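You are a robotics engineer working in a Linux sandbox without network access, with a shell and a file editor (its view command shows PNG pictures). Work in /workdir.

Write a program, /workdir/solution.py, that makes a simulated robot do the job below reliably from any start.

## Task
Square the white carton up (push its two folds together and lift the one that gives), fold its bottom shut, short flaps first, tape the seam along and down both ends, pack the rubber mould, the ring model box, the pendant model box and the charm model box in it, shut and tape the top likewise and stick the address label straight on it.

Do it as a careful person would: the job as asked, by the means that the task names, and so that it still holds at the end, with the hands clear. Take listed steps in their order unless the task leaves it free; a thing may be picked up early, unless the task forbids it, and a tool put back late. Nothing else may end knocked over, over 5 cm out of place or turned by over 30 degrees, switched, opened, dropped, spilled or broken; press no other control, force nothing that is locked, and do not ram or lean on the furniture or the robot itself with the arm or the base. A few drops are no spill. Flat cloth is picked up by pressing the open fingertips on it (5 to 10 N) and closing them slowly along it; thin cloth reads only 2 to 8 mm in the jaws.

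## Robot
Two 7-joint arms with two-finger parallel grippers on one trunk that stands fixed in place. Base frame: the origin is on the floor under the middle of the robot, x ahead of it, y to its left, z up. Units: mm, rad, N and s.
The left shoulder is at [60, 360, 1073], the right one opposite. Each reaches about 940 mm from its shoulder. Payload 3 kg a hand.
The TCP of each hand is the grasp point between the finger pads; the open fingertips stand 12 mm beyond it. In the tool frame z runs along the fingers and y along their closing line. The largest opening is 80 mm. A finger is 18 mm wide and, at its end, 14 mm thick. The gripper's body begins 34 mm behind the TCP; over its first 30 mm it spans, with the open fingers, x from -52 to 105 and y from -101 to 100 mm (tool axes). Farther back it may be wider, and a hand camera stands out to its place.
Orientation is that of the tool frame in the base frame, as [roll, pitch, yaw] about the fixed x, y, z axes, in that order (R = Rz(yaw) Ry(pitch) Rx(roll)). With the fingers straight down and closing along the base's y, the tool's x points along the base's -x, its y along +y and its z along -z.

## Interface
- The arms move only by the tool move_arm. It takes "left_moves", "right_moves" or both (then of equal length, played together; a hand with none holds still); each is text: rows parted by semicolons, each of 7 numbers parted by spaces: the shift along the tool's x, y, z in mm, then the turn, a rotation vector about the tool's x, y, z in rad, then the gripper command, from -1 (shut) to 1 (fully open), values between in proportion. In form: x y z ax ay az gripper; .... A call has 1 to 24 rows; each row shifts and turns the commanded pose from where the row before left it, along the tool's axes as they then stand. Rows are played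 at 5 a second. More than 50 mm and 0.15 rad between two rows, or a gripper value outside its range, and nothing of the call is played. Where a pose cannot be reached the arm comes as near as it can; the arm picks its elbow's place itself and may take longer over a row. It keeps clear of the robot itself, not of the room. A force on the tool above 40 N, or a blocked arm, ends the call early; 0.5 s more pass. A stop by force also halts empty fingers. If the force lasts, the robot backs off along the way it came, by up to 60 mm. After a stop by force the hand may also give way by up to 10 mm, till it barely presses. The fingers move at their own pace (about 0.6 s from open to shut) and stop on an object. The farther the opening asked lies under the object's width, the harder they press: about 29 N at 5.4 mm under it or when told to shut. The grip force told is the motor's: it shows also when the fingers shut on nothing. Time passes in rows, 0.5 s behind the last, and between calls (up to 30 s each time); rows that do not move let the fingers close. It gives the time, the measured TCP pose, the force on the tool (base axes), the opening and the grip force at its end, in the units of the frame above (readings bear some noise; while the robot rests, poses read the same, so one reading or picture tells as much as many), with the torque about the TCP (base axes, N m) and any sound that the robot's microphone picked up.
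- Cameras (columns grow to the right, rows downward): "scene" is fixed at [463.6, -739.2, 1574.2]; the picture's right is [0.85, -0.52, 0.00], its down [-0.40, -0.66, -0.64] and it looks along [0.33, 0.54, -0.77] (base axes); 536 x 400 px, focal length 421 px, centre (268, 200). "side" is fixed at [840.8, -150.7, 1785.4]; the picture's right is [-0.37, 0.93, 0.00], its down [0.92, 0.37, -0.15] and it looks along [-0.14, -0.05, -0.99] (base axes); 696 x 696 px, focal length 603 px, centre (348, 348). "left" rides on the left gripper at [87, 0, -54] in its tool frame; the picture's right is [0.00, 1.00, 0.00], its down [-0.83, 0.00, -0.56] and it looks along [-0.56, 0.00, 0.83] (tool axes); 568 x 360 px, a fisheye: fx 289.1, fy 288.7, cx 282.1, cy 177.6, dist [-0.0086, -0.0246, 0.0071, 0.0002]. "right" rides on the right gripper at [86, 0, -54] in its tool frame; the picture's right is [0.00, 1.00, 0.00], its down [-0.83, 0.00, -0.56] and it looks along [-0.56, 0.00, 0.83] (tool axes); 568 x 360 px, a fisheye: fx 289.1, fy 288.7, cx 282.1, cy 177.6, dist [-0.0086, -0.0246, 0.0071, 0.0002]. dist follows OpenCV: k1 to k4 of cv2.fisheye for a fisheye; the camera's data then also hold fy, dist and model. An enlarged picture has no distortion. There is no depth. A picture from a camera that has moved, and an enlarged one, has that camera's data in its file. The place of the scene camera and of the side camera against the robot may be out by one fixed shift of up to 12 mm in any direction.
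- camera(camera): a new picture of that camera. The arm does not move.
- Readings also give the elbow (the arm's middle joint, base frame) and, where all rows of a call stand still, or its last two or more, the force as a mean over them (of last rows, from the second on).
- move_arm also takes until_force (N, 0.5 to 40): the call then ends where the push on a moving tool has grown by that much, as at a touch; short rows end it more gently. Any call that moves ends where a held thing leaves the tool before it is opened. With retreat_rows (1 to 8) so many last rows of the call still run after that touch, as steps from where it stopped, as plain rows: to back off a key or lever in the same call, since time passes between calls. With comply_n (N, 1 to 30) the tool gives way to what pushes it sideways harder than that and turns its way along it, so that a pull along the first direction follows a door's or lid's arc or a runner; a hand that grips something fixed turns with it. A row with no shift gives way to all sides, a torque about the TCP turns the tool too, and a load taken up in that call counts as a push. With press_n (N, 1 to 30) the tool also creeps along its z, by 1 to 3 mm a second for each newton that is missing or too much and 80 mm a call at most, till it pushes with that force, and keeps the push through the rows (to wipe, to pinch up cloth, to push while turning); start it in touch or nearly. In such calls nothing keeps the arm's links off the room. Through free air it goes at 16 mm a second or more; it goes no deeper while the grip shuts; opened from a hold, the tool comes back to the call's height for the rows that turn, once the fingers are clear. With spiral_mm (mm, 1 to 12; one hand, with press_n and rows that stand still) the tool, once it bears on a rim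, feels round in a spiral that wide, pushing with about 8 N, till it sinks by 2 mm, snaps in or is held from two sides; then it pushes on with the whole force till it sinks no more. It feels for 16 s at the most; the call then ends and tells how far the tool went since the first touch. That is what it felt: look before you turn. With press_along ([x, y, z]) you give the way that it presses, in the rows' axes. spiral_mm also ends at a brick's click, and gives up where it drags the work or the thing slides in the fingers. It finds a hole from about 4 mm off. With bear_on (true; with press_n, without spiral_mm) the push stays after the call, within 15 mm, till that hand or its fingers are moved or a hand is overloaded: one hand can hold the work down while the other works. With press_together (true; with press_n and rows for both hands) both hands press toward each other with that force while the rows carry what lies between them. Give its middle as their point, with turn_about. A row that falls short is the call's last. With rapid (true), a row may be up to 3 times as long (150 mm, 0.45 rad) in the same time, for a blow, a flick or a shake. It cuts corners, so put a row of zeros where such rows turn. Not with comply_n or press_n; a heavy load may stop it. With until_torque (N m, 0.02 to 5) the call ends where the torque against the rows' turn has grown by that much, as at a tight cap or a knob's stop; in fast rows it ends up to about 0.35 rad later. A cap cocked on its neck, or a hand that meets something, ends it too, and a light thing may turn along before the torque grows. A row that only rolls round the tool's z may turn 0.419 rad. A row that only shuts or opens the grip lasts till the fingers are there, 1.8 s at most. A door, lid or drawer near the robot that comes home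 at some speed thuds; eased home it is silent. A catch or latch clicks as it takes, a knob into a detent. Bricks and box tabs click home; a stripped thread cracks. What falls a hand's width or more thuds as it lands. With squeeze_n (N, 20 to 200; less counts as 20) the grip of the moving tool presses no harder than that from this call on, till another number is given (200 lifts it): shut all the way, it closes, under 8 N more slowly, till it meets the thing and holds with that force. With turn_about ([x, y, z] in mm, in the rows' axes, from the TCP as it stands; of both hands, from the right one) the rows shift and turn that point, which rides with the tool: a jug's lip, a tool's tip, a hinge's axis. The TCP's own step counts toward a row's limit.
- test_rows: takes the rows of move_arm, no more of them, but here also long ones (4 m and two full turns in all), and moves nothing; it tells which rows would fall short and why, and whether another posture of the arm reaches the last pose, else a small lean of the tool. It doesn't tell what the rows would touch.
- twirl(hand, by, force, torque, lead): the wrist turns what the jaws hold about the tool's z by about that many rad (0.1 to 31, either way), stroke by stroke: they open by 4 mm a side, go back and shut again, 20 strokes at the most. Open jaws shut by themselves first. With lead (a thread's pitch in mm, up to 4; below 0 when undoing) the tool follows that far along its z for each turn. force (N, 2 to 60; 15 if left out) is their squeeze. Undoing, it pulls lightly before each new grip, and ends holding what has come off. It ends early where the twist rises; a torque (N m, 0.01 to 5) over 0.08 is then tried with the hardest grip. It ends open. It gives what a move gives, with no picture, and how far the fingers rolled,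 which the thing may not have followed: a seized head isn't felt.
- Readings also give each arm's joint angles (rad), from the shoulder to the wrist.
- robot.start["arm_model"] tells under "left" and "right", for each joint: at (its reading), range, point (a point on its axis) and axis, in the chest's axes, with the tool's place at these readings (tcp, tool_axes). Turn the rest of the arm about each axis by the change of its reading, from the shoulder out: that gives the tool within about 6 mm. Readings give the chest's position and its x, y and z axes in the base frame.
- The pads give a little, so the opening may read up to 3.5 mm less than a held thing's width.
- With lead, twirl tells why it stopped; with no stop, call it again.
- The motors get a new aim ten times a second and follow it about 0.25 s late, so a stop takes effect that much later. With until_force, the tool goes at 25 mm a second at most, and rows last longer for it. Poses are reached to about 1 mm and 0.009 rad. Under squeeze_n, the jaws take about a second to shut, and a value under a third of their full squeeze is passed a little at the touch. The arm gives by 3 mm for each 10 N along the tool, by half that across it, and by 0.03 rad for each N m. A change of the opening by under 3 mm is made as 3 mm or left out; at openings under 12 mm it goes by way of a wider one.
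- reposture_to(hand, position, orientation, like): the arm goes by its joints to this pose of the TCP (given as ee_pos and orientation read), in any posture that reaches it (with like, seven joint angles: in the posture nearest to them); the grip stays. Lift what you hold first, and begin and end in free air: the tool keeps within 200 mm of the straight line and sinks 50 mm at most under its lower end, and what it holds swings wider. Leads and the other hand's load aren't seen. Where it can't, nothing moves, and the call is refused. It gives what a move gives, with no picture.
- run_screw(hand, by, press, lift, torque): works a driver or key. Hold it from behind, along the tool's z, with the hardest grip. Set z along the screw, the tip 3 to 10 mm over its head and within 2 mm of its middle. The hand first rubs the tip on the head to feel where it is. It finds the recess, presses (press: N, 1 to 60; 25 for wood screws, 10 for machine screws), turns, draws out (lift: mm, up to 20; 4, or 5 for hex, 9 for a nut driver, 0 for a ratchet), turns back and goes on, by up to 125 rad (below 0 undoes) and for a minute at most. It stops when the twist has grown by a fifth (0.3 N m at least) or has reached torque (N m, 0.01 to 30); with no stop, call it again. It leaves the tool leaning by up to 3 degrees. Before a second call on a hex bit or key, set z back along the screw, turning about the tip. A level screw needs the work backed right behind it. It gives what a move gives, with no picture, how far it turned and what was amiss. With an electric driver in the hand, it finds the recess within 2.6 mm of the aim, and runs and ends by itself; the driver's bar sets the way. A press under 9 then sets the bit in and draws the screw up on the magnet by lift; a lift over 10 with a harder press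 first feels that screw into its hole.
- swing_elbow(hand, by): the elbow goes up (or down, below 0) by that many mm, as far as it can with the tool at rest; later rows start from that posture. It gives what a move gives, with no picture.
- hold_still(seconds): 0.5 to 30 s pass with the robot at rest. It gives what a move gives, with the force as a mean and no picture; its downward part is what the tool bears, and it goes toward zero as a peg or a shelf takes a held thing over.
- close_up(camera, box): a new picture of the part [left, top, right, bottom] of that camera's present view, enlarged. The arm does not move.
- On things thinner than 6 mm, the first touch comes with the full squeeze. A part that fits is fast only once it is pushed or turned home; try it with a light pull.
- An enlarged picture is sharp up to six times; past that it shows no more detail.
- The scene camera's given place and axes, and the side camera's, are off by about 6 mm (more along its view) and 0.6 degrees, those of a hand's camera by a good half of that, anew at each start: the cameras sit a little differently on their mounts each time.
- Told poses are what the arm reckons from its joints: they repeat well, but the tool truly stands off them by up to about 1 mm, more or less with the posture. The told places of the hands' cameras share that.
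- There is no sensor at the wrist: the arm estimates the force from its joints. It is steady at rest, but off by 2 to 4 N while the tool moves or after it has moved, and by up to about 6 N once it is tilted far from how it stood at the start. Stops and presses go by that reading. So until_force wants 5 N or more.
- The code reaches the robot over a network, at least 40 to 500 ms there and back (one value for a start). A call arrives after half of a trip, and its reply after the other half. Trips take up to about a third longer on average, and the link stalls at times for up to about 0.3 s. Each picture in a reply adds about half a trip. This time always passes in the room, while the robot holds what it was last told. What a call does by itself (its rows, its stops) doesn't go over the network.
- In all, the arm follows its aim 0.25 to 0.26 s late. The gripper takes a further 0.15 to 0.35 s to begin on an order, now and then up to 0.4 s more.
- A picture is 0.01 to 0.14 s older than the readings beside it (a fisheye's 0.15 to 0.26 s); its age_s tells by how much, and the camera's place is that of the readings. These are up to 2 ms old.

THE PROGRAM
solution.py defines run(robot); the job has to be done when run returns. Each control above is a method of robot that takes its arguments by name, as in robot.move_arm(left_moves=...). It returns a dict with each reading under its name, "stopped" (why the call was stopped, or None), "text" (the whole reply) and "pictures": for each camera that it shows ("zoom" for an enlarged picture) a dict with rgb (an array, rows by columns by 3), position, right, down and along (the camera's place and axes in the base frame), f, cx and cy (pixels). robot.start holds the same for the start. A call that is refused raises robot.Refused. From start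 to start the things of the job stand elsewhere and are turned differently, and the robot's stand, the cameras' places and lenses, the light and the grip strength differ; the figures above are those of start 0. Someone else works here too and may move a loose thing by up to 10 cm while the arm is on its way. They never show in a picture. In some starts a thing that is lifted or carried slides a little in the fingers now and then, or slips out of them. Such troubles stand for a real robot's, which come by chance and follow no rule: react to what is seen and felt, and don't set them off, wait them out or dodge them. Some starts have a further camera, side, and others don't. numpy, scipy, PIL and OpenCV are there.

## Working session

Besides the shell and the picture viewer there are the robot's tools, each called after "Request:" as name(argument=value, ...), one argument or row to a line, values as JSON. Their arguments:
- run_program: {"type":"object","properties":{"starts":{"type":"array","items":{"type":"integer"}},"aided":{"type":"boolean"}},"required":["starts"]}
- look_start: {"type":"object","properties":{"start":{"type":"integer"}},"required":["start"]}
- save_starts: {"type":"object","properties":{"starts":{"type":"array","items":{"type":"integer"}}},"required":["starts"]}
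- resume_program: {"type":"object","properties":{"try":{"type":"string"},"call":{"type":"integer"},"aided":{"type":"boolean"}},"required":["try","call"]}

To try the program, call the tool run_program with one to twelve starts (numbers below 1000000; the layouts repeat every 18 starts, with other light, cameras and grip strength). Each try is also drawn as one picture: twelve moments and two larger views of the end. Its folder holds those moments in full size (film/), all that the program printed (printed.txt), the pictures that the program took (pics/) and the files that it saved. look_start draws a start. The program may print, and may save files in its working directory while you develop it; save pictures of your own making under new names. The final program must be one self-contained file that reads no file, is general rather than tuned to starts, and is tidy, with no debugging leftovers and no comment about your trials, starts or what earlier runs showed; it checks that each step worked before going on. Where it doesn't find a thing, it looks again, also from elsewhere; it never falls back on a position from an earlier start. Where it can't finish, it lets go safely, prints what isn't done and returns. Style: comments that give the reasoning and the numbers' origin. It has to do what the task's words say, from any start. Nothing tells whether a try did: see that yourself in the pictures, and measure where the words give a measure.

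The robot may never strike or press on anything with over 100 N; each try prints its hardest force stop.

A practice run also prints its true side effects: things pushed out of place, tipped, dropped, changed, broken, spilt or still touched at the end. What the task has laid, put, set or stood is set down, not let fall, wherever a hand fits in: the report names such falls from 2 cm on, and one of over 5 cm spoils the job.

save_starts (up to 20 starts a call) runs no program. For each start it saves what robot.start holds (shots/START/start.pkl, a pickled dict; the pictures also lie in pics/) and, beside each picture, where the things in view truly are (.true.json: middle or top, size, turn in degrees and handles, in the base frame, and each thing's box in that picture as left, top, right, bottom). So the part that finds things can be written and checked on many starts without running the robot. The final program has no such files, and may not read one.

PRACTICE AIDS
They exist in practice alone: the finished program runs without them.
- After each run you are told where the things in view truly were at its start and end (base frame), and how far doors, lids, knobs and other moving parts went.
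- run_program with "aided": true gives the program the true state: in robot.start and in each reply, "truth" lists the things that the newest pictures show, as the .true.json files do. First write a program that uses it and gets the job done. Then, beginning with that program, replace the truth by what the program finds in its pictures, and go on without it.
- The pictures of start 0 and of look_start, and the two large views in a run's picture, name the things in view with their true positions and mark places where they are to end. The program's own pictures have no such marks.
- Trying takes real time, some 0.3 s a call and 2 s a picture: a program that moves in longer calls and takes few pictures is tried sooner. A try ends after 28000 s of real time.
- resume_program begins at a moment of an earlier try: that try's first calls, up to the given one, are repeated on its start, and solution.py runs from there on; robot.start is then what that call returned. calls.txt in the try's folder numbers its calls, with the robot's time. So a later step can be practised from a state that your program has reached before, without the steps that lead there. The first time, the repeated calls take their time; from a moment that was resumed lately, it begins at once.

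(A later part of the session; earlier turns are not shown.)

```bash
cd /workdir && sed -n 1,420p src/g_job.py
```

```text
# ---------------------------------------------------------------- the job

def close(a, b, mm, degrees):
    return max(a.gap(b) / (mm, np.radians(degrees))) < 1


def check(worked, complaint):
    if not worked:
        raise Trouble(complaint)


class Job:
    """The steps of the job. Each begins from what it sees, so it can be tried again after trouble."""

    def __init__(self, robot):
        self.rig = Rig(robot)
        self.eyes = Eyes(self.rig)
        self.planner = Planner(self.rig, self.eyes)
        self.work = self.site = None    # what the carton was last placed for, and where
        self.held = {}                  # for a laden hand, the thing's name and the grasp on it
        self.used = []                  # the goods once packed, the feeder once empty
        self.steps = [("find the things", self.eyes.survey),
                      ("square the carton up", self.erect),
                      ("stand the carton bottom up", self.stand_up),
                      ("fold the bottom shut", self.fold),
                      ("tape the bottom", self.tape),
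                      ("turn the carton over", self.turn_over),
                      *[("pack the " + name, lambda name=name: self.pack(name)) for name in GOODS],
                      ("fold the top shut", self.fold),
                      ("tape the top", self.tape),
                      ("stick the label on", self.address)]

    @property
    def carton(self):
        return self.eyes.places["carton"]

    def loose(self):
        return [name for name in GOODS if name not in self.used]

    # ------------------------------------------------------------ keeping track

    def review(self):
        """Looks at all the things again, as they may have been moved or have slipped from a hand."""
        for name in THINGS:
            if name in self.loose() and name not in self.rig.room and self.eyes.sees_packed(name):
                self.used.append(name)
            if name not in self.used:
                self.eyes.find(name, "right" if name in ("carton", "gun") else "left", [])

    def confirm(self, pictures):
        """Measures the carton afresh; the work planned only holds if it is about where it was."""
        expected = self.carton
        seen = self.eyes.recognise("carton", pictures)
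        check(seen and close(expected, seen, 15, 6), "the carton is not as expected")
        return pictures

    def take_stand(self, paths, opening):
        """Brings hands to the starts of their paths on the carton, the nearer one first."""
        for hand in sorted(paths, key=lambda hand: norm(self.rig.aim[hand].p - self.carton.p)):
            self.rig.grip(hand, opening)
            self.rig.travel(hand, self.carton @ sparse(paths[hand]))

    def hover(self, hand, name, grasps, onward=lambda grasp: []):
        """Brings a hand over the best of some grasps() on a thing; gives it in the thing's frame.

        Things may be moved while the arm is on its way, so the hand stops short, where its
        camera sees the whole thing, and seeks it again.
        """
        self.rig.park(OTHER[hand])
        for _ in range(4):
            place = self.eyes.places[name]
            paths = [place @ [before(grasp), grasp] + onward(grasp) for grasp in grasps()]
            check(paths, "there is no room to grasp the %s" % name)
            grasp = place.inverse() @ self.rig.travel(hand, *paths)[1]
            seen = self.eyes.recognise(name, [self.eyes.shoot(hand)])
            if seen and close(place, seen, 10, 8):
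                self.rig.go(hand, [seen @ grasp + z * Z for z in (80, 35)], step=20)
                return grasp
            if not seen:
                self.eyes.find(name, hand, [])
        raise Trouble("the %s does not stay in one place" % name)

    def withdraw(self):
        """Takes both hands off the work, and sets down what they still hold."""
        rig, eyes, self.site = self.rig, self.eyes, None
        for hand in HANDS:
            if hand in self.held and rig.opening(hand) < 10:
                del self.held[hand]
                rig.load[hand] = None
            if rig.load[hand] is None:
                rig.grip(hand, max(rig.jaws[hand], 40))
        low = [hand for hand in HANDS if eyes.top and rig.aim[hand].p[2] < eyes.top + 240]
        if low:
            # Level hands may have the carton between them, so they draw back before they rise.
            clear = {hand: rig.aim[hand].back(20 * (rig.aim[hand].R[2, 2] > -0.3)) for hand in low}
            rig.move({hand: [pose, pose + (eyes.top + 250 - pose.p[2]) * Z] for hand, pose in clear.items()}, step=10)
        for hand, (name, grasp) in list(self.held.items()):
            rig.park(OTHER[hand])
            self.put(hand, name, grasp, [eyes.places[name]])

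    # ------------------------------------------------------------ moving things about

    def bring(self, *works):
        """Slides the carton to a place that suits some work, and clears the goods from there."""
        placed = self.site and self.work in works and close(self.carton, self.site, 25, 8)
        if self.site and not placed:
            self.review()
        shape = self.carton.inverse() @ self.rig.room["carton"]
        stuck = [name for name in self.loose() if not self.grasps("left", name)]
        if not placed:
            self.work, self.site = self.planner.site(self.carton, shape, works, stuck)
        work, site = self.work, self.carton if placed else self.site
        needed = carried(site.p, site.R, np.vstack([filled(shape), work.balls])) + (0, 0, 0, work.berth - 4)
        for _ in range(6):
            way = self.planner.slide(self.carton, site, shape, stuck)
            swept = np.vstack([needed, *carried(*stacked(way), filled(shape))])
            for name in self.loose():
                if name not in stuck and clearance(swept, self.rig.room[name]) < 4:
                    self.set_aside(name, swept)
            if close(self.carton, site, 8, 4):
                return
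            self.drag(way)
        raise Trouble("the carton does not follow the hand")

    def drag(self, way):
        """Slides the carton by an upright flap, or else by bearing on it."""
        rig, eyes = self.rig, self.eyes
        pinch = eyes.skew and eyes.upper[1] < 20
        grasps = pinching() if pinch else dragging(LID if eyes.skew else 12)
        if eyes.skew and not pinch:
            grasps = grasps[1::2]       # a pad on each long flap
        rig.grip("right", 40 if pinch else 80)
        grasp = self.hover("right", "carton", lambda: grasps, lambda grasp: [pose @ grasp for pose in way])
        rig.go("right", self.carton @ grasp + 4 * Z, step=15)
        if pinch:
            rig.grip("right", 0, squeeze_n=200)
            rig.shift("right", 3 * Z)
        else:
            rig.bear("right", 10)
        grasp = self.carton.inverse() @ rig.aim["right"]
        rig.go("right", [pose @ grasp for pose in way[1:]], step=12, angle=0.05)
        rig.grip("right", 40 if pinch else 80)
        rig.shift("right", 130 * Z)
        eyes.place("carton", way[-1])
        eyes.find("carton", "right", [eyes.shoot("right")])

    def access(self, hand, name, poses):
        """The room (mm, up to 15) that an open hand has on its way to each of some grasps on a thing."""
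        rig, paths = self.rig, [[before(pose), pose + 35 * Z, pose] for pose in poses]
        room = clearance(carried(*stacked(sum(paths, [])), OPEN_HAND), rig.obstacles("bench", name))
        ease = rig.arms[hand].postures(paths, rig.obstacles(), 16)[1]
        return np.minimum(room.reshape(-1, 3).min(1), 100 * ease - 8).clip(None, 15)

    def grasps(self, hand, name):
        """The ways in which a hand can take one of the goods, best first; it is the right that packs."""
        ways = holds(name, hand == "right")
        room = self.access(hand, name, self.eyes.places[name] @ ways)
        return [ways[i] for i in np.argsort(np.linspace(0, 4, len(ways)) - room.clip(None, 8)) if room[i] > 0]

    def pick(self, hand, name, grasps, opening, squeeze):
        """Lifts a thing by one of some grasps(); gives the hand's pose in the thing's frame."""
        rig, thing = self.rig, THINGS[name]
        for _ in range(4):
            rig.grip(hand, opening)
            grasp = self.hover(hand, name, grasps)
            pose = self.eyes.places[name] @ grasp
            if not rig.go(hand, pose, until_force=7):
                rig.grip(hand, 0, squeeze_n=squeeze)
                rig.shift(hand, 130 * Z, step=25); st('picked',[hand])
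                if abs(rig.opening(hand) - np.ptp(thing.shape @ grasp.R[:, 1])) < 7:
                    self.held[hand], rig.load[hand] = (name, grasp), filled(grasp.inverse() @ thing.bulk)
                    del rig.room[name]
                    return grasp
                rig.go(hand, pose, until_force=7)
                rig.grip(hand, opening)
            rig.shift(hand, 130 * Z)
        raise Trouble("the %s could not be picked up" % name)

    def let_go(self, hand):
        self.rig.grip(hand, min(self.rig.opening(hand) + 14, 80))
        self.rig.load[hand] = None
        del self.held[hand]

    def put(self, hand, name, grasp, places):
        """Stands the held thing at the best of some places on the bench."""
        rig = self.rig
        pose = rig.travel(hand, *[[place @ grasp + z * Z for z in (110, 0)] for place in places])[1]
        rig.go(hand, pose + 40 * Z, step=25)
        rig.touch(hand, -55 * Z, 5)
        self.let_go(hand)
        self.eyes.place(name, pose @ grasp.inverse())
        rig.shift(hand, 60 * Z)
        rig.jaws[hand] = 80
        rig.go(hand, before(pose))
        self.eyes.find(name, hand, [self.eyes.shoot(hand)])

    def set_aside(self, name, swept, hand_over=False):
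        """Moves one of the goods out of the way of some balls, and before it any that hem it in.

        To hand it over, it goes where the right hand can take it for packing.
        """
        eyes, place = self.eyes, self.eyes.places[name]
        for other in sorted(self.loose(), key=lambda other: norm(eyes.places[other].p - place.p)):
            if self.grasps("left", name):
                break
            if self.grasps("left", other):
                self.set_aside(other, [*swept, vec(*place.p, 70)])
        grasp = self.pick("left", name, lambda: self.grasps("left", name), 80, 20)
        near = vec(450, 0 if hand_over else 300, 0)
        places = [Pose(p, turn(Z, yaw) @ place.R) for margin in (80, 55)
                  for p in eyes.free_spots(near, margin, swept)[:60:3] for yaw in (0, -45, 45, -90, 90)]
        check(places, "the bench has no room for the %s" % name)
        room = self.access("left", name, [place @ grasp for place in places])
        if hand_over:
            taken = sum([place @ holds(name, True)[:2] for place in places], [])
            room = np.minimum(room, self.access("right", name, taken).reshape(-1, 2).max(1))
        print('  aside',name,hand_over,room.max(),(room>10).sum())
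        self.put("left", name, grasp, [places[i] for i in np.flatnonzero(room > room.max() - 2)[:8]])

    # ------------------------------------------------------------ setting the carton up

    def erect(self):
        if not self.eyes.skew:
            self.bring(ERECTING)
            self.square()
            self.lock()
        self.eyes.find("carton", "left", self.look_into_mouth())
        check(abs(self.eyes.skew - 90) < 15, "the carton does not stay square")

    def look_into_mouth(self):
        return [self.eyes.look("left", self.carton.p, self.carton.yaw + 55, 380, 45)]

    def square(self):
        """Pushes the two folds together and lifts the right one; ends with that hand holding the carton square."""
        rig, eyes = self.rig, self.eyes
        self.take_stand({hand: [beside_fold(hand, 110)] + [squaring(hand, a) for a in OPENING] for hand in HANDS}, 50)
        self.confirm([eyes.shoot(hand) for hand in HANDS])
        flat = self.carton
        rig.move({hand: flat @ [beside_fold(hand, 30), beside_fold(hand, 5)] for hand in HANDS}, step=20)
        # The left fold is only 7 mm high, so that hand feels for the bench.
        low = (rig.touch("left", -15 * Z).p - (flat @ beside_fold("left", -3)).p) * Z
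        rig.move({"left": [flat @ beside_fold("left", 0) + low, flat @ squaring("left", 0) + low],
                  "right": flat @ [beside_fold("right", 0), squaring("right", 0) + 5 * X]}, step=5)
        # Where the right hand feels the carton against the left tells its length to the millimetre.
        slack = {"left": low, "right": rig.touch("right", flat.R @ X * -15).p - (flat @ squaring("right", 0)).p}
        print('slack',low[2].round(1),flat.R.T@slack['right'])
        for part in (OPENING[:19],OPENING[19:]):
            rig.move({hand: [flat @ squaring(hand, a) + slack[hand] for a in part] for hand in HANDS}, step=4)
            st('sq%d'%part[-1])
        rig.bear("right", 22, rig.aim["right"].R[:, 2], 40); st('cradle')
        eyes.lower, eyes.upper, eyes.skew = OPEN, OPEN, 90
        lying = eyes.place("carton", flat @ LYING)
        rig.go("left", [rig.aim["left"] + lying.R @ by for by in (vec(-15, 0, 0), vec(-40, 20, 0))], step=8)
        rig.shift("left", 180 * Z)

    def lock(self):
        """Folds one short flap in, which keeps the walls from springing back; it only fits a square carton."""
        rig, eyes = self.rig, self.eyes
        for _ in range(6):
            pictures = self.look_into_mouth()
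            if not eyes.recognise("carton", pictures):
                pictures = [eyes.look("left", self.carton.p, self.carton.yaw + 20, 420, 35)]
                check(eyes.recognise("carton", pictures), "the carton did not open")
            if eyes.flap(2, pictures) > 35:
                break
            if abs(eyes.skew - 90) > 1.5:
                rig.shift("right", -WIDTH * cos(eyes.skew) * self.carton.R[:, 0], step=3)
                continue
            rig.grip("left", 0)
            path = rig.travel("left", self.carton @ locking())
            rig.go("left", path[1], step=25)
            rig.go("left", path[2:], step=6); st('lock')
            rig.go("left", path[::-1], step=25)
            eyes.expect(2, 52)
        rig.go("right", [rig.aim["right"] + self.carton.R @ by for by in (vec(6, 10, 0), vec(40, 40, 0))], step=5)
        rig.shift("right", 100 * Z)

    def roll(self, axis, angle, shape, grasp):
        """Turns the carton between both hands; gives the pose in which that leaves it."""
        rig, carton = self.rig, self.carton
        axis = carton.R @ axis
        approach, carry, retreat = ({hand: rolling(hand, carton, axis, angle, shape, grasp)[k] for hand in HANDS}
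                                    for k in range(3))
        self.take_stand({hand: carton.inverse() @ (approach[hand] + carry[hand] + retreat[hand]) for hand in HANDS}, 40)
        check(not rig.move({hand: approach[hand][:2] for hand in HANDS}, until_force=12),
              "a hand met something beside the carton")
        idle = (rig.force("left") - rig.force("right")) @ axis
        rig.move({hand: approach[hand][2:] for hand in HANDS}, step=10); print('  squeeze',round((rig.force("left") - rig.force("right")) @ axis - idle))
        check((rig.force("left") - rig.force("right")) @ axis > idle + 4, "the carton is not between the hands")
        rig.move(carry, step=15, angle=0.1); st('rolled')
        rig.move(retreat, step=10, angle=0.1)
        return rolled(carton, axis, angle, shape)

    def look_over(self):
        eyes = self.eyes
        eyes.find("carton", "left", [eyes.look(hand, self.carton.p, -SIDE[hand] * 50) for hand in HANDS])

    def stand_up(self):
        if self.carton.R[2, 2] < 0.5:
            self.eyes.place("carton", self.roll(*STANDING_UP))
        self.look_over()

    def turn_over(self):
        eyes = self.eyes
        if eyes.lower is OPEN:
            self.bring(FLIPPING)
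            carton = self.roll(*TURNING_OVER)
            eyes.lower, eyes.upper, eyes.skew = SHUT, OPEN, 90
            eyes.place("carton", carton @ Pose(0 * Z, turn(Y, 180)))
        self.look_over()

    # ------------------------------------------------------------ shutting and taping an end

    def fold(self):
        rig, eyes = self.rig, self.eyes
        self.bring(*SEALING)
        if eyes.upper[1] < 30:
            self.crease()
            rig.grip("right", 80)
            gap = FLAP * (sin(eyes.upper[2]) - sin(eyes.upper[0])) / 2
            rig.go("right", self.carton @ holding_short_flaps(gap), step=12); st('hold',['right'])
            self.fold_long_flap("left", 1)
        self.stand_by_flaps(1)
        if eyes.upper[3] < 30:
            self.fold_long_flap("right", 3)
        self.stand_by_flaps(3)

    def crease(self):
        """Overbends the short flaps; each springs back by half, far enough in for one hand to hold both."""
        rig, eyes = self.rig, self.eyes
        for _ in range(5):
            self.take_stand({"left": sum(folding("left"), []),
                             "right": holding_short_flaps() + creasing(1) + creasing(-1)}, 70)
            pictures = self.confirm([eyes.shoot(hand) for hand in HANDS])
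            angle, k = min((eyes.flap(k, pictures), k) for k in (0, 2))
            if angle > 49:
                return
            path = self.carton @ creasing(1 - k, angle)
            rig.grip("right", 0)
            rig.go("right", path[:2])
            rig.go("right", path[2:-1], step=6)
            rig.go("right", [path[-1], self.carton @ holding_short_flaps()[0]])
            eyes.expect(k, 58)
        raise Trouble("the short flaps do not stay in")

    def fold_long_flap(self, hand, k):
        """Folds a long flap flat. It springs back by half, which still keeps the short flaps down."""
        rig = self.rig
        approach, first, second, back = self.carton @ list(folding(hand, self.eyes.upper[k]))
        rig.go(hand, approach[1:-1], step=25)
        rig.go(hand, approach[-1:] + first, step=5); st('f40',[hand])
        if hand == "left":
            rig.shift("right", 130 * Z, step=15)
            rig.shift("right", self.carton.R @ vec(0, -100, 40))
        rig.go(hand, second, step=8); st('f95',[hand])
        rig.go(hand, back)
        self.eyes.expect([0, 2, k], (87, 87, 45))

    def stand_by_flaps(self, k):
        self.take_stand({hand: sum(folding(hand), []) for hand in HANDS}, 70)
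        pictures = self.confirm([self.eyes.shoot(hand) for hand in HANDS])
        check(self.eyes.flap(k, pictures) > 30, "a long flap does not stay in")

    def tape(self):
        rig, eyes = self.rig, self.eyes
        self.bring(*SEALING)
        self.pick("right", "gun", lambda: [HANDLE], 60, 200)
        rig.travel("right", self.carton @ sparse(sum(taping(self.work.onward), [])), beside=self.carton @ holding_long_flaps()); eyes.shoot('right')
        self.confirm([eyes.look("left", self.carton.p + 60 * Z, self.carton.yaw - 50, 400, 55)])
        self.draw_tape()
        eyes.expect(range(4), SHUT)
        self.put("right", "gun", HANDLE, [eyes.places["gun"]])
        for hand, end, yaw in (("left", -1, -25), ("right", 1, 150)):
            picture = eyes.look(hand, self.carton.p, self.carton.yaw + yaw, 380, 50)
            self.confirm([picture])
            check(eyes.taped(end, picture), "the tape does not run along the seam and down both ends")

    def press_roller(self):
        """Shifts the gun along its length till the roller bears on the lid with 10 N; gives that shift.

        The force reading errs by as much as the tape needs to stick. The arm's give tells it
        better, 0.45 mm for each newton.
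        """
        rig, shift = self.rig, 0
        for _ in range(3):
            aim, at = (pose @ GUN_GRIP.inverse() for pose in (rig.aim["right"], rig.pose("right")))
            missing = np.clip(4.5 + (aim.p - at.p)[2], -4, 4)
            if abs(missing) < 1:
                break
            rig.shift("right", missing * aim.R[:, 0], step=3); gr('  press')
            shift += missing
        return shift

    def draw_tape(self):
        """One strip from the far wall to the near one, while the left hand holds the carton."""
        rig, carton, onward = self.rig, self.carton, self.work.onward
        slide = onward * carton.R[:, 0]
        parts, steady = iter(carton @ taping(onward)), (carton + slide) @ steadying()
        deeper, inward = 0, 0

        def draw(path=None, step=7):
            rig.go("right", [pose + (inward - deeper * pose.R[:, 0]) for pose in path or next(parts)], step=step); gr('draw')

        self.take_stand({"left": helping_to_tape(onward)}, 70)
        rig.go("left", carton @ holding_long_flaps()[1:], step=12); st('hold',['left'])
        draw(step=20)
        draw()
        deeper = self.press_roller()
        draw()
        if onward:
            # The left hand drags the carton; the roller eases off, to spare it the friction.
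            lifted = {"left": rig.aim["left"] + -2 * Z, "right": rig.aim["right"] + 4 * Z}
            rig.move({hand: [pose, pose + slide] for hand, pose in lifted.items()}, step=10); st('slid')
            self.eyes.place("carton", carton + slide)
        rig.go("left", steady[:3], step=25)
        draw()
        rig.go("left", steady[3:], step=20)
        rig.bear("left", 14)
        draw()
        inward = rig.bear("right", 7, carton.R[:, 0]); gr('bear')
```

```bash
cd /workdir && sed -n 420,560p src/g_job.py; cat src/a_geom.py
```

```text
        inward = rig.bear("right", 7, carton.R[:, 0]); gr('bear')
        draw()
        rig.sounds.clear()
        for pose in next(parts):
            if not rig.heard("snap"):
                draw([pose])
        draw(step=15)
        rig.go("left", steady[:1:-1], step=25)

    # ------------------------------------------------------------ packing

    def pack(self, name):
        """Makes two stacks by turns. In the task's order each thing ends 15 mm above the other
        stack, which the camera has to clear."""
        rig, eyes = self.rig, self.eyes
        if name in self.used:
            return
        count = list(GOODS).index(name)
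        side = 1 - 2 * (count % 2)
        height = sum(thing.shape[..., 2].max() for thing in list(GOODS.values())[count::-2])
        self.bring(FILLING)
        if not self.grasps("right", name):
            self.set_aside(name, [], hand_over=True)
        self.pick("right", name, lambda: self.grasps("right", name), 80, 20)
        self.confirm([eyes.look("right", self.carton @ vec(0, 25 * side, 60), self.carton.yaw + 90 * side, 310, 10)])
        path = rig.travel("right", self.carton @ packing(side, height))
        check(rig.opening("right") > 20, "the %s slipped from the hand" % name)
        rig.go("right", path[1], step=25)
        rig.go("right", path[2:], step=5, until_force=8); st('down',['right']); print((self.carton.inverse()@rig.pose('right')).p,FLOOR+height)
        arrived = rig.pose("right").p[2] < path[-1].p[2] + 14
        if arrived:
            self.let_go("right")
        rig.go("right", [pose for pose in path[::-1] if pose.p[2] > rig.aim["right"].p[2]], step=15)
        check(arrived, "the hand does not get into the carton")
        check(eyes.sees_packed(name), "the %s is not seen in the carton" % name)
        self.used.append(name)

    # ------------------------------------------------------------ the label

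    def address(self):
        if "feeder" not in self.used:
            self.bring(ADDRESSING)
            self.take_label()
        if self.rig.load["left"] is not None:
            self.lay_label()
        self.smooth_label()

    def take_label(self):
        rig, eyes = self.rig, self.eyes
        rig.grip("left", 60)
        self.hover("left", "feeder", lambda: [OFFERED @ holding_label(30, 0, -25)])
        label = eyes.places["feeder"] @ OFFERED
        rig.go("left", label @ [holding_label(30, 0, -25), holding_label(30, 0)], step=10)
        rig.grip("left", 0, squeeze_n=200); st('pinch',['left'])
        rig.go("left", label @ [holding_label(30, 40), holding_label(30, 150, -30)], step=8)
        check(shown([eyes.shoot("left")], label @ brick(40, 40, 0), "dark").mean() > 0.5, "the label stays on the feeder")
        rig.load["left"] = filled(boxes((-38, 38, -60, 0, 0, 100)))
        self.used.append("feeder")

    def lay_label(self):
        """The glue clings to a finger, so the right hand holds the label down while the left draws away."""
        rig, eyes = self.rig, self.eyes
        rig.travel("left", self.carton @ LABEL @ sparse(sum(labelling(), [])))
        rig.grip("right", 30)
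        self.confirm([eyes.look("right", self.carton.p, self.carton.yaw + 110, 340, 40)])
        label = self.carton @ LABEL; print('goal',label.p,label.yaw)
        lay, leave = label @ labelling()
        rig.go("left", lay, step=6)
        rig.go("right", rig.travel("right", label @ dabbing(40, 30), beside=leave)[1], step=20)
        rig.bear("right", 12)
        rig.grip("left", 10)
        rig.load["left"] = None
        rig.go("left", leave, step=1.5)
        rig.shift("left", label.R @ vec(-90, 0, 90))
        rig.shift("right", 60 * Z)

    def smooth_label(self):
        """Dabs the label down all over, as wiping would drag the carton; then checks it by its red band."""
        rig, label = self.rig, self.carton @ LABEL
        rig.park("left")
        rig.travel("right", label @ (dabbing(48) + dabbing(-48)))
        for x, opening in ((-4, 30), (-34, 30), (-50, 44), (26, 44), (42, 44)):
            down = label @ dabbing(x)[1]
            rig.jaws["right"] = opening
            rig.go("right", [down + 25 * Z, down], step=12)
            rig.bear("right", 12)
            rig.shift("right", 30 * Z)
        rig.jaws["right"] = 80
        rig.shift("right", 100 * Z)
        pictures = self.confirm([self.eyes.look("right", self.carton.p, label.yaw, 320, 25)]); snap('right','res',None,0,['address'])
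        seen, share = locate(boxes((-20, -7, -33, 33, 0, 1)), self.carton @ LABEL, pictures, "red", 10); print('  label',seen.p,seen.yaw,share)
        check(share > 0.6 and close(seen, self.carton @ LABEL, 20, 5), "the label does not lie straight on the lid")

    # ------------------------------------------------------------ seeing it through

    def attempt(self, step):
        """Tries a step up to five times, with a fresh look round after each trouble; tells if it worked."""
        for again in range(5):
            try:
                if again:
                    self.withdraw()
                if again and self.work:
                    self.review()
                step()
                return True
            except Exception as trouble:
                print("Trouble:", trouble); oops()
        return False

    def leave_off(self):
        for action in (self.withdraw, lambda: self.rig.park("left"), lambda: self.rig.park("right")):
            try:
                action()
            except (Trouble, self.rig.robot.Refused) as trouble:
                print("Trouble:", trouble)


def run(robot):
    job = Job(robot)
    while job.steps and job.attempt(job.steps[0][1]):
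        job.steps.pop(0)
    job.leave_off()
    print("Not done: " + "; ".join(name for name, _ in job.steps) if job.steps else "Done.")
from copy import copy

import cv2
import numpy as np
from scipy.ndimage import gaussian_filter1d
from scipy.optimize import least_squares
from scipy.spatial.transform import Rotation
from scipy.special import expit, softmax

X, Y, Z = np.eye(3)
HANDS = ("left", "right")
OTHER = {"left": "right", "right": "left"}


class Trouble(Exception):
    """A step did not do what it should."""


# ---------------------------------------------------------------- geometry
# Lengths are in mm and angles in degrees; only joint angles are in rad.

def vec(*values):
    return np.array(values, float)


def sin(angle):
    return np.sin(np.radians(angle))


def cos(angle):
    return np.cos(np.radians(angle))


def norm(v):
    return np.linalg.norm(v, axis=-1)


def unit(v):
    return v / (norm(v)[..., None] + 1e-12)


def heading(v):
    return np.degrees(np.arctan2(v[1], v[0]))


def wrap(angle, period=360):
    return (angle + period / 2) % period - period / 2


def turn(axis, angle):
    return Rotation.from_rotvec(unit(axis) * np.radians(angle)).as_matrix()


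def rotvec(R):
    return Rotation.from_matrix(R).as_rotvec()


def axes(z, y):
    """Tool axes with the fingers along z and their closing line along y."""
    return np.column_stack([np.cross(y, z), y, z])


def lean(toward, tilt):
    """Fingers down, then tilted toward a level direction, closing across it.

    The hand camera trails; a negative tilt with the opposite direction puts it ahead.
    """
    return axes(toward * sin(tilt) - Z * cos(tilt), np.cross(Z, toward))


class Pose:
    """A frame. pose @ other composes it with a frame, or maps points out of it."""

    def __init__(self, p, R=np.eye(3)):
        self.p, self.R = np.asarray(p, float), R

    def __matmul__(self, other):
        if isinstance(other, Pose):
            return Pose(self @ other.p, self.R @ other.R)
        if isinstance(other, list):
            return [self @ each for each in other]
        return other @ self.R.T + self.p

    def __add__(self, shift):
        return Pose(self.p + shift, self.R)

    def back(self, distance):
        """The same pose drawn back along its own z."""
        return self + -distance * self.R[:, 2]

    def inverse(self):
        return Pose(-self.p @ self.R, self.R.T)

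    def gap(self, other):
        """Distance (mm) and turn (rad) to another pose."""
        return vec(norm(other.p - self.p), norm(rotvec(self.R.T @ other.R)))

    def toward(self, other, share):
        part = Rotation.from_rotvec(share * rotvec(self.R.T @ other.R)).as_matrix()
        return Pose(self.p + share * (other.p - self.p), self.R @ part)

    @property
    def yaw(self):
        return heading(self.R[:, 0])


def spot(x, y, z, yaw=0.0):
    """The frame of a thing that stands upright."""
    return Pose(vec(x, y, z), turn(Z, yaw))


def stacked(poses):
    return np.array([pose.p for pose in poses]), np.array([pose.R for pose in poses])


def subdivide(paths, step, angle):
    """Cuts paths of equal length into equally many steps of at most so many mm and rad."""
    fine = [path[:1] for path in paths]
    for i in range(1, len(paths[0])):
        count = int(max(max(path[i - 1].gap(path[i]) / (step, angle)) for path in paths)) + 1
        for path, out in zip(paths, fine):
            out += [path[i - 1].toward(path[i], (k + 1) / count) for k in range(count)]
    return fine


CORNERS = np.array([(x, y, z) for x in (0, 1) for y in (0, 1) for z in (0, 1)])
EDGES = np.array([(a, a | bit) for a in range(8) for bit in (1, 2, 4) if not a & bit])


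def boxes(*spans):
    """A shape: the eight corners each of boxes given as x from, to, y from, to, z from, to."""
    return np.array([np.where(CORNERS, span[1::2], span[::2]) for span in spans], float)


def brick(length, width, height):
    return boxes((-length / 2, length / 2, -width / 2, width / 2, 0, height))


def disc(radius):
    """A twelve-sided plate, as six strips across it."""
    return np.vstack([spot(0, 0, -1, yaw) @ brick(2 * radius, 0.536 * radius, 1) for yaw in range(0, 180, 30)])


def filled(shape):
    """A shape as balls (centre and radius) of no size, at most 35 mm apart."""
    points = []
    for corners in shape:
        sides = corners[[4, 2, 1]] - corners[0]
        shares = np.meshgrid(*[np.linspace(0, 1, int(side / 35) + 2) for side in norm(sides)])
        points.append(corners[0] + np.reshape(shares, (3, -1)).T @ sides)
    return np.insert(np.vstack(points), 3, 0, axis=1)


def clearance(balls, shape):
    """Least gap between balls (..., n, 4) and the boxes of a shape."""
    least = np.full(balls.shape[:-2], 1e3)
    for corners in shape:
        sides = corners[[4, 2, 1]] - corners[0]
        beyond = np.abs((balls[..., :3] - corners.mean(0)) @ unit(sides).T) - norm(sides) / 2
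        away = norm(np.maximum(beyond, 0)) + np.minimum(beyond.max(-1), 0)
        least = np.minimum(least, (away - balls[..., 3]).min(-1, initial=1e3))
    return least


def distances(points, shape):
    return clearance(np.insert(points, 3, 0, axis=-1)[..., None, :], shape)


def carried(p, R, balls):
    """Balls given in a frame, for each of several places (p, R) of that frame."""
    centres = balls[:, :3] @ np.swapaxes(R, -1, -2) + p[..., None, :]
    return np.concatenate([centres, np.broadcast_to(balls[:, 3:], centres.shape[:-1] + (1,))], -1)
```

```bash
cd /workdir && cat src/b_arm.py
```

```text
# ---------------------------------------------------------------- the arms

# The gripper as balls in its tool frame, from its stated outline: palm, the palm's corners,
# the block on its back, camera, guiding grip, wrist, and the fingers half open.
HAND_BALLS = np.array(
    [(0, y, -68, 32) for y in (-70, -35, 0, 35, 70)]
    + [(0, y, z, 19) for y in (-86, 86) for z in (-51, -88)]
    + [(-36, 0, -58, 24), (92, 0, -63, 21), (-42, 42, -135, 25)]
    + [(0, 0, z, 48) for z in (-125, -165, -205, -250)]
    + [(0, y, z, 10) for y in (-35, 35) for z in (2, -20)], float)
OPEN_HAND = np.vstack([HAND_BALLS[:-4], [(0, y * k, z, 10) for y, z in ((46, 4), (54, -20)) for k in (-1, 1)]])


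def room_for(poses):
    """What a hand and its wrist take up at some poses, with a margin, as boxes."""
    return [pose @ boxes((-85, 85, -85, 85, -340, -40))[0] for pose in poses]


class Arm:
    """Kinematics of one arm, for many postures at once.

    The robot follows rows with the least joint motion, so a path is only as good as the
    posture it starts in. This model plays paths through in advance to choose that posture.
    """

    def __init__(self, start, hand):
        model = start["arm_model"][hand]
        chest = Pose(start["chest position"], np.array(start["chest axes"]).T)
        self.zero = np.array(model["at"])
        self.low, self.high = np.array(model["range"]).T
        self.points = chest @ np.array(model["point"])
        self.axes = unit(np.array(model["axis"]) @ chest.R.T)
        self.cross = np.array([np.cross(np.eye(3), axis) for axis in self.axes])
        tool_axes = Rotation.from_matrix(np.array(model["tool_axes"]).T).as_matrix()
        self.tool = chest @ Pose(model["tcp"], tool_axes)
        self.shoulder = self.points[1]
        self.side = np.sign(self.shoulder[1])

    def forward(self, q):
        """Tool place and axes, joint points and joint axes for postures q (n, 7)."""
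        R, shift = np.tile(np.eye(3), (len(q), 1, 1)), np.zeros((len(q), 3))
        points, joint_axes = np.empty((2, len(q), 7, 3))
        for i, cross in enumerate(self.cross):
            points[:, i], joint_axes[:, i] = R @ self.points[i] + shift, R @ self.axes[i]
            a = (q[:, i] - self.zero[i])[:, None, None]
            R = R @ (np.eye(3) + np.sin(a) * cross + (1 - np.cos(a)) * (cross @ cross))
            shift = points[:, i] - R @ self.points[i]
        return R @ self.tool.p + shift, R @ self.tool.R, points, joint_axes

    def follow(self, q, p, R, steps, stops=True):
        """Moves postures to tool poses by damped least squares; gives them with their ease.

        Ease is the least room, in rad or the like, before anything limits the arm.
        With stops, a joint halts 0.1 rad short of its end and the others take over.
        """
        free = np.ones(q.shape, bool)
        for _ in range(steps):
            at, turned, points, joint_axes = self.forward(q)
            # Metres and rad, with a rad of the tool counted as 0.3 m.
            error = np.hstack([(p - at) / 1000, 0.3 * rotvec(R @ turned.transpose(0, 2, 1))])
            J = np.dstack([np.cross(joint_axes, at[:, None] - points) / 1000, 0.3 * joint_axes])
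            J *= free[:, :, None]
            square = J.transpose(0, 2, 1) @ J + 1e-5 * np.eye(6)
            change = (J @ np.linalg.solve(square, error[:, :, None]))[:, :, 0]
            q = q + change * 0.4 / np.maximum(np.abs(change).max(1, keepdims=True), 0.4)
            if stops:
                free &= (q > self.low + 0.1) & (q < self.high - 0.1)
                q = np.clip(q, self.low + 0.1, self.high - 0.1)
        elbow = points[:, 3] - self.shoulder
        room = np.column_stack([
            np.minimum(q - self.low, self.high - q),
            q[:, 3] - 0.6,                                        # the elbow is straight at 0.47
            8 * np.sqrt(np.linalg.eigvalsh(square)[:, 0]) - 0.1,  # singular postures
            (elbow[:, 2] + 170) / 300,                            # elbow near the table
            (elbow[:, 1] * self.side + 240) / 300,                # elbow near the other arm
            np.where(norm(error) > 0.003, -1, 1)])
        return q, room.min(1)

    def balls(self, q, load=None):
        """Hand, load, wrist housing, forearm and upper arm as balls, for postures q.

        The housing reaches 125 mm along the sixth joint's axis, toward the other arm.
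        """
        p, R, points, joint_axes = self.forward(q)
        held = HAND_BALLS if load is None else np.vstack([HAND_BALLS, load])
        housing = points[:, 5:6] - self.side * joint_axes[:, 5:6] * vec(-20, 30, 80)[:, None]
        links = np.hstack([np.linspace(points[:, 5], points[:, 3], 6, axis=1)[:, 1:],
                           np.linspace(points[:, 2], points[:, 1], 4, axis=1)])
        return np.hstack([carried(p, R, held), np.insert(housing, 3, 49, axis=2), np.insert(links, 3, 60, axis=2)])

    def play(self, q, p, R, blocks, work):
        """Plays paths (one for each posture) through; gives the least ease along each.

        A gap of 50 mm between forearm and room counts as much as a rad at a joint.
        work is a further obstacle, given in the frame of each path's start.
        """
        ease = np.full(len(q), 1.0)
        for i in range(p.shape[1]):
            q, now = self.follow(q, p[:, i], R[:, i], 4)
            forearm = self.balls(q)[:, -12:-4]
            gap = clearance(forearm, blocks)
            forearm[..., :3] = (forearm[..., :3] - p[:, :1]) @ R[:, 0]
            gap = np.minimum(gap, clearance(forearm, work))
            ease = np.minimum(ease, np.minimum(now, gap / 50))
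        return ease

    def postures(self, paths, blocks, tries, like=None, work=()):
        """For each of several equally long paths, the best starting posture and its ease."""
        seeds = np.random.default_rng(0).uniform(
            [-1.5, -0.8, -1.5, 1, -2.5, 0, -3.4], [1.5, 1.4, 1.5, 2.8, 2.5, 3, 1.9], (tries, 7))
        if like is not None:
            seeds[0] = like
        p = np.repeat([[pose.p for pose in path] for path in paths], tries, axis=0)
        R = np.repeat([[pose.R for pose in path] for path in paths], tries, axis=0)
        q = self.follow(np.tile(seeds, (len(paths), 1)), p[:, 0], R[:, 0], 18, False)[0]
        middle = (self.low + self.high) / 2
        q, ease = self.follow(middle + wrap(q - middle, 2 * np.pi), p[:, 0], R[:, 0], 4)
        fit = ease > 0
        if fit.any():
            ease[fit] = self.play(q[fit], p[fit], R[fit], blocks, work)
        # Past 0.45 more ease buys nothing, so the shorter way there decides.
        score = ease if like is None else np.minimum(ease, 0.45) - 0.02 * norm(q - like)
        best = score.reshape(-1, tries).argmax(1) + tries * np.arange(len(paths))
        return q[best], ease[best]


class Rig:
    """The two arms, commanded by poses in the base frame."""

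    def __init__(self, robot):
        self.robot = robot
        self.arms = {hand: Arm(robot.start, hand) for hand in HANDS}
        self.reading = robot.start
        # Rows count from the commanded pose, which under load is not the measured one.
        self.aim = {hand: self.pose(hand) for hand in HANDS}
        self.jaws = {hand: self.opening(hand) for hand in HANDS}
        self.load = {hand: None for hand in HANDS}
        self.room = {}
        self.sounds = []

    def pose(self, hand):
        R = Rotation.from_euler("xyz", self.reading[hand + "_orientation"]).as_matrix()
        return Pose(self.reading[hand + "_ee_pos"], R)

    def force(self, hand):
        return vec(*self.reading[hand + "_force"])

    def opening(self, hand):
        return self.reading[hand + "_opening"]

    def joints(self, hand):
        return vec(*self.reading[hand + "_joint angles"])

    def obstacles(self, *ignored):
        return [box for name, shape in self.room.items() if name not in ignored for box in shape]

    def note(self, reading):
        self.reading = reading
        if reading.get("heard"):
            self.sounds.append(str(reading["heard"]))

    def heard(self, sound):
        return any(sound in each for each in self.sounds)

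    def row(self, hand, pose):
        change = self.aim[hand].inverse() @ pose
        self.aim[hand] = pose
        numbers = [*change.p, *rotvec(change.R), np.clip(self.jaws[hand] / 40 - 1, -1, 1)]
        return " ".join("%.4f" % number for number in numbers)

    def move(self, paths, step=40, angle=0.14, rest=0, **options):
        """Plays each hand's list of poses, together, at so many mm and rad a row.

        Tells whether a touch that was asked for (until_force) ended it.
        """
        fine = subdivide([[self.aim[hand]] + path for hand, path in paths.items()], step, angle)
        fine = [path[1:] + path[-1:] * rest for path in fine]
        for first in range(0, len(fine[0]), 24):
            rows = {hand + "_moves": ";".join(self.row(hand, pose) for pose in path[first:first + 24])
                    for hand, path in zip(paths, fine)}
            self.note(self.robot.move_arm(**rows, **options))
            stop = self.reading["stopped"]
            short = [hand for hand in paths if hand + " hand out of" in self.reading["text"]]
            # A stop leaves both hands at their measured poses.
            for hand in (HANDS if stop else short):
                self.aim[hand] = self.pose(hand)
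            if stop and "until_force" in options:
                return True
            if stop or short:
                raise Trouble(stop or "the %s arm did not reach its pose" % short[0])
        return False

    def go(self, hand, path, **options):
        return self.move({hand: path if isinstance(path, list) else [path]}, **options)

    def shift(self, hand, by, **options):
        return self.go(hand, self.aim[hand] + by, **options)

    def touch(self, hand, by, force=6):
        """Moves by at most so much, until the hand meets something; gives where it did."""
        if not self.shift(hand, by, step=3, until_force=force):
            raise Trouble("the %s hand did not feel what it went for" % hand)
        return self.pose(hand)

    def bear(self, hand, force, along=-Z, most=20):
        """Presses on, by so many mm at most, till the push has grown by about that force; gives the shift.

        The arm gives 0.35 mm or more for each newton, so these steps don't overshoot.
        """
        start, idle = self.aim[hand].p, self.force(hand)
        while norm(self.aim[hand].p - start) < most:
            missing = force + (self.force(hand) - idle) @ along
            if missing < 0.2 * force:
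                return self.aim[hand].p - start
            self.shift(hand, 0.35 * missing * along, step=2.5)
        raise Trouble("the %s hand found nothing to bear on" % hand)

    def grip(self, hand, opening, **options):
        if opening != self.jaws[hand]:
            self.jaws[hand] = opening
            self.shift(hand, 0, **options)

    def other_arm(self, hand):
        other = OTHER[hand]
        return self.arms[other].balls(self.joints(other)[None], self.load[other])

    def gaps(self, hand, q):
        """For postures q, the least room to spare; the robot wants 50 mm between its arms."""
        mine, theirs = self.arms[hand].balls(q, self.load[hand]), self.other_arm(hand)

        def between(a, b):
            a, b = a[:, :, None], b[:, None]
            return (norm(a[..., :3] - b[..., :3]) - a[..., 3] - b[..., 3]).min((1, 2))

        return np.min([clearance(mine, self.obstacles()), between(mine, theirs) - 50,
                       between(mine[:, :-12], mine[:, -4:]) - 20], axis=0)

    def routes(self, hand, goal):
        """Joint paths to a posture, straight or by way of one other, best first."""
        arm, here = self.arms[hand], self.joints(hand)
        wanted = min(50, self.gaps(hand, np.array([here, goal])).min() - 5)
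        spread = np.linspace(0, 0.9, 120)[:, None] * np.random.default_rng(0).normal(size=(120, 7))
        found = []
        for via in np.clip((here + goal) / 2 + spread, arm.low + 0.1, arm.high - 0.1):
            q = np.vstack([np.linspace(here, via, 16), np.linspace(via, goal, 16)])
            gap = self.gaps(hand, q).min()
            if gap >= wanted and via[3] > 0.7:
                yield [here, via, goal] if found else [here, goal]
            found.append((gap, via))
        gap, via = max(found, key=lambda each: each[0])
        if gap > min(15, wanted):
            yield [here, via, goal]

    def travel(self, hand, *paths, beside=()):
        """Goes through free air to the start of a path, in the posture that suits the path.

        Of several paths, the earlier the better, it takes one that comes easy; gives that path.
        The posture leaves room for the other hand at the poses beside.
        """
        here = self.joints(hand)
        q, ease = self.arms[hand].postures(subdivide(paths, 50, 0.2), self.obstacles() + room_for(beside),
                                           max(24, 96 // len(paths)), here)
        ease = np.minimum(ease, self.gaps(hand, q) / 100)
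        if ease.max() <= 0:
            raise Trouble("the %s arm cannot reach its work" % hand)
        score = np.minimum(ease, 0.3) - 0.02 * norm(q - here) - np.linspace(0, 0.2, len(paths))
        best = np.where(ease > 0, score, -np.inf).argmax()
        self.assume(hand, q[best])
        self.go(hand, paths[best][0])
        return paths[best]

    def assume(self, hand, goal):
        for _ in range(4):
            for route in self.routes(hand, goal):
                # The robot plans long joint moves by itself, in wide swings; hops of at most
                # 0.8 rad go straight, so they stay on the route that was checked.
                hops = [q for a, b in zip(route, route[1:])
                        for q in np.linspace(a, b, int(np.abs(b - a).max() / 0.8) + 2)[1:]]
                done = 0
                while done < len(hops) and self.hop(hand, hops[done]):
                    done += 1
                if done == len(hops):
                    return
                if done:
                    break
        raise Trouble("the %s arm found no free way" % hand)

    def hop(self, hand, q):
        p, R = self.arms[hand].forward(q[None])[:2]
        try:
            self.note(self.robot.reposture_to(
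                hand=hand, position=p[0].tolist(), like=q.tolist(),
                orientation=Rotation.from_matrix(R[0]).as_euler("xyz").tolist()))
        except self.robot.Refused:
            return False
        self.aim[hand] = self.pose(hand)
        if self.reading["stopped"]:
            raise Trouble(self.reading["stopped"])
        return True

    def park(self, hand):
        """Takes a hand up and aside, out of the other's way and view."""
        aside = Pose(vec(420, self.arms[hand].side * 500 - 120, 1180), lean(X, 0))
        if norm(self.aim[hand].p - aside.p) > 10:
            self.travel(hand, [aside])
```

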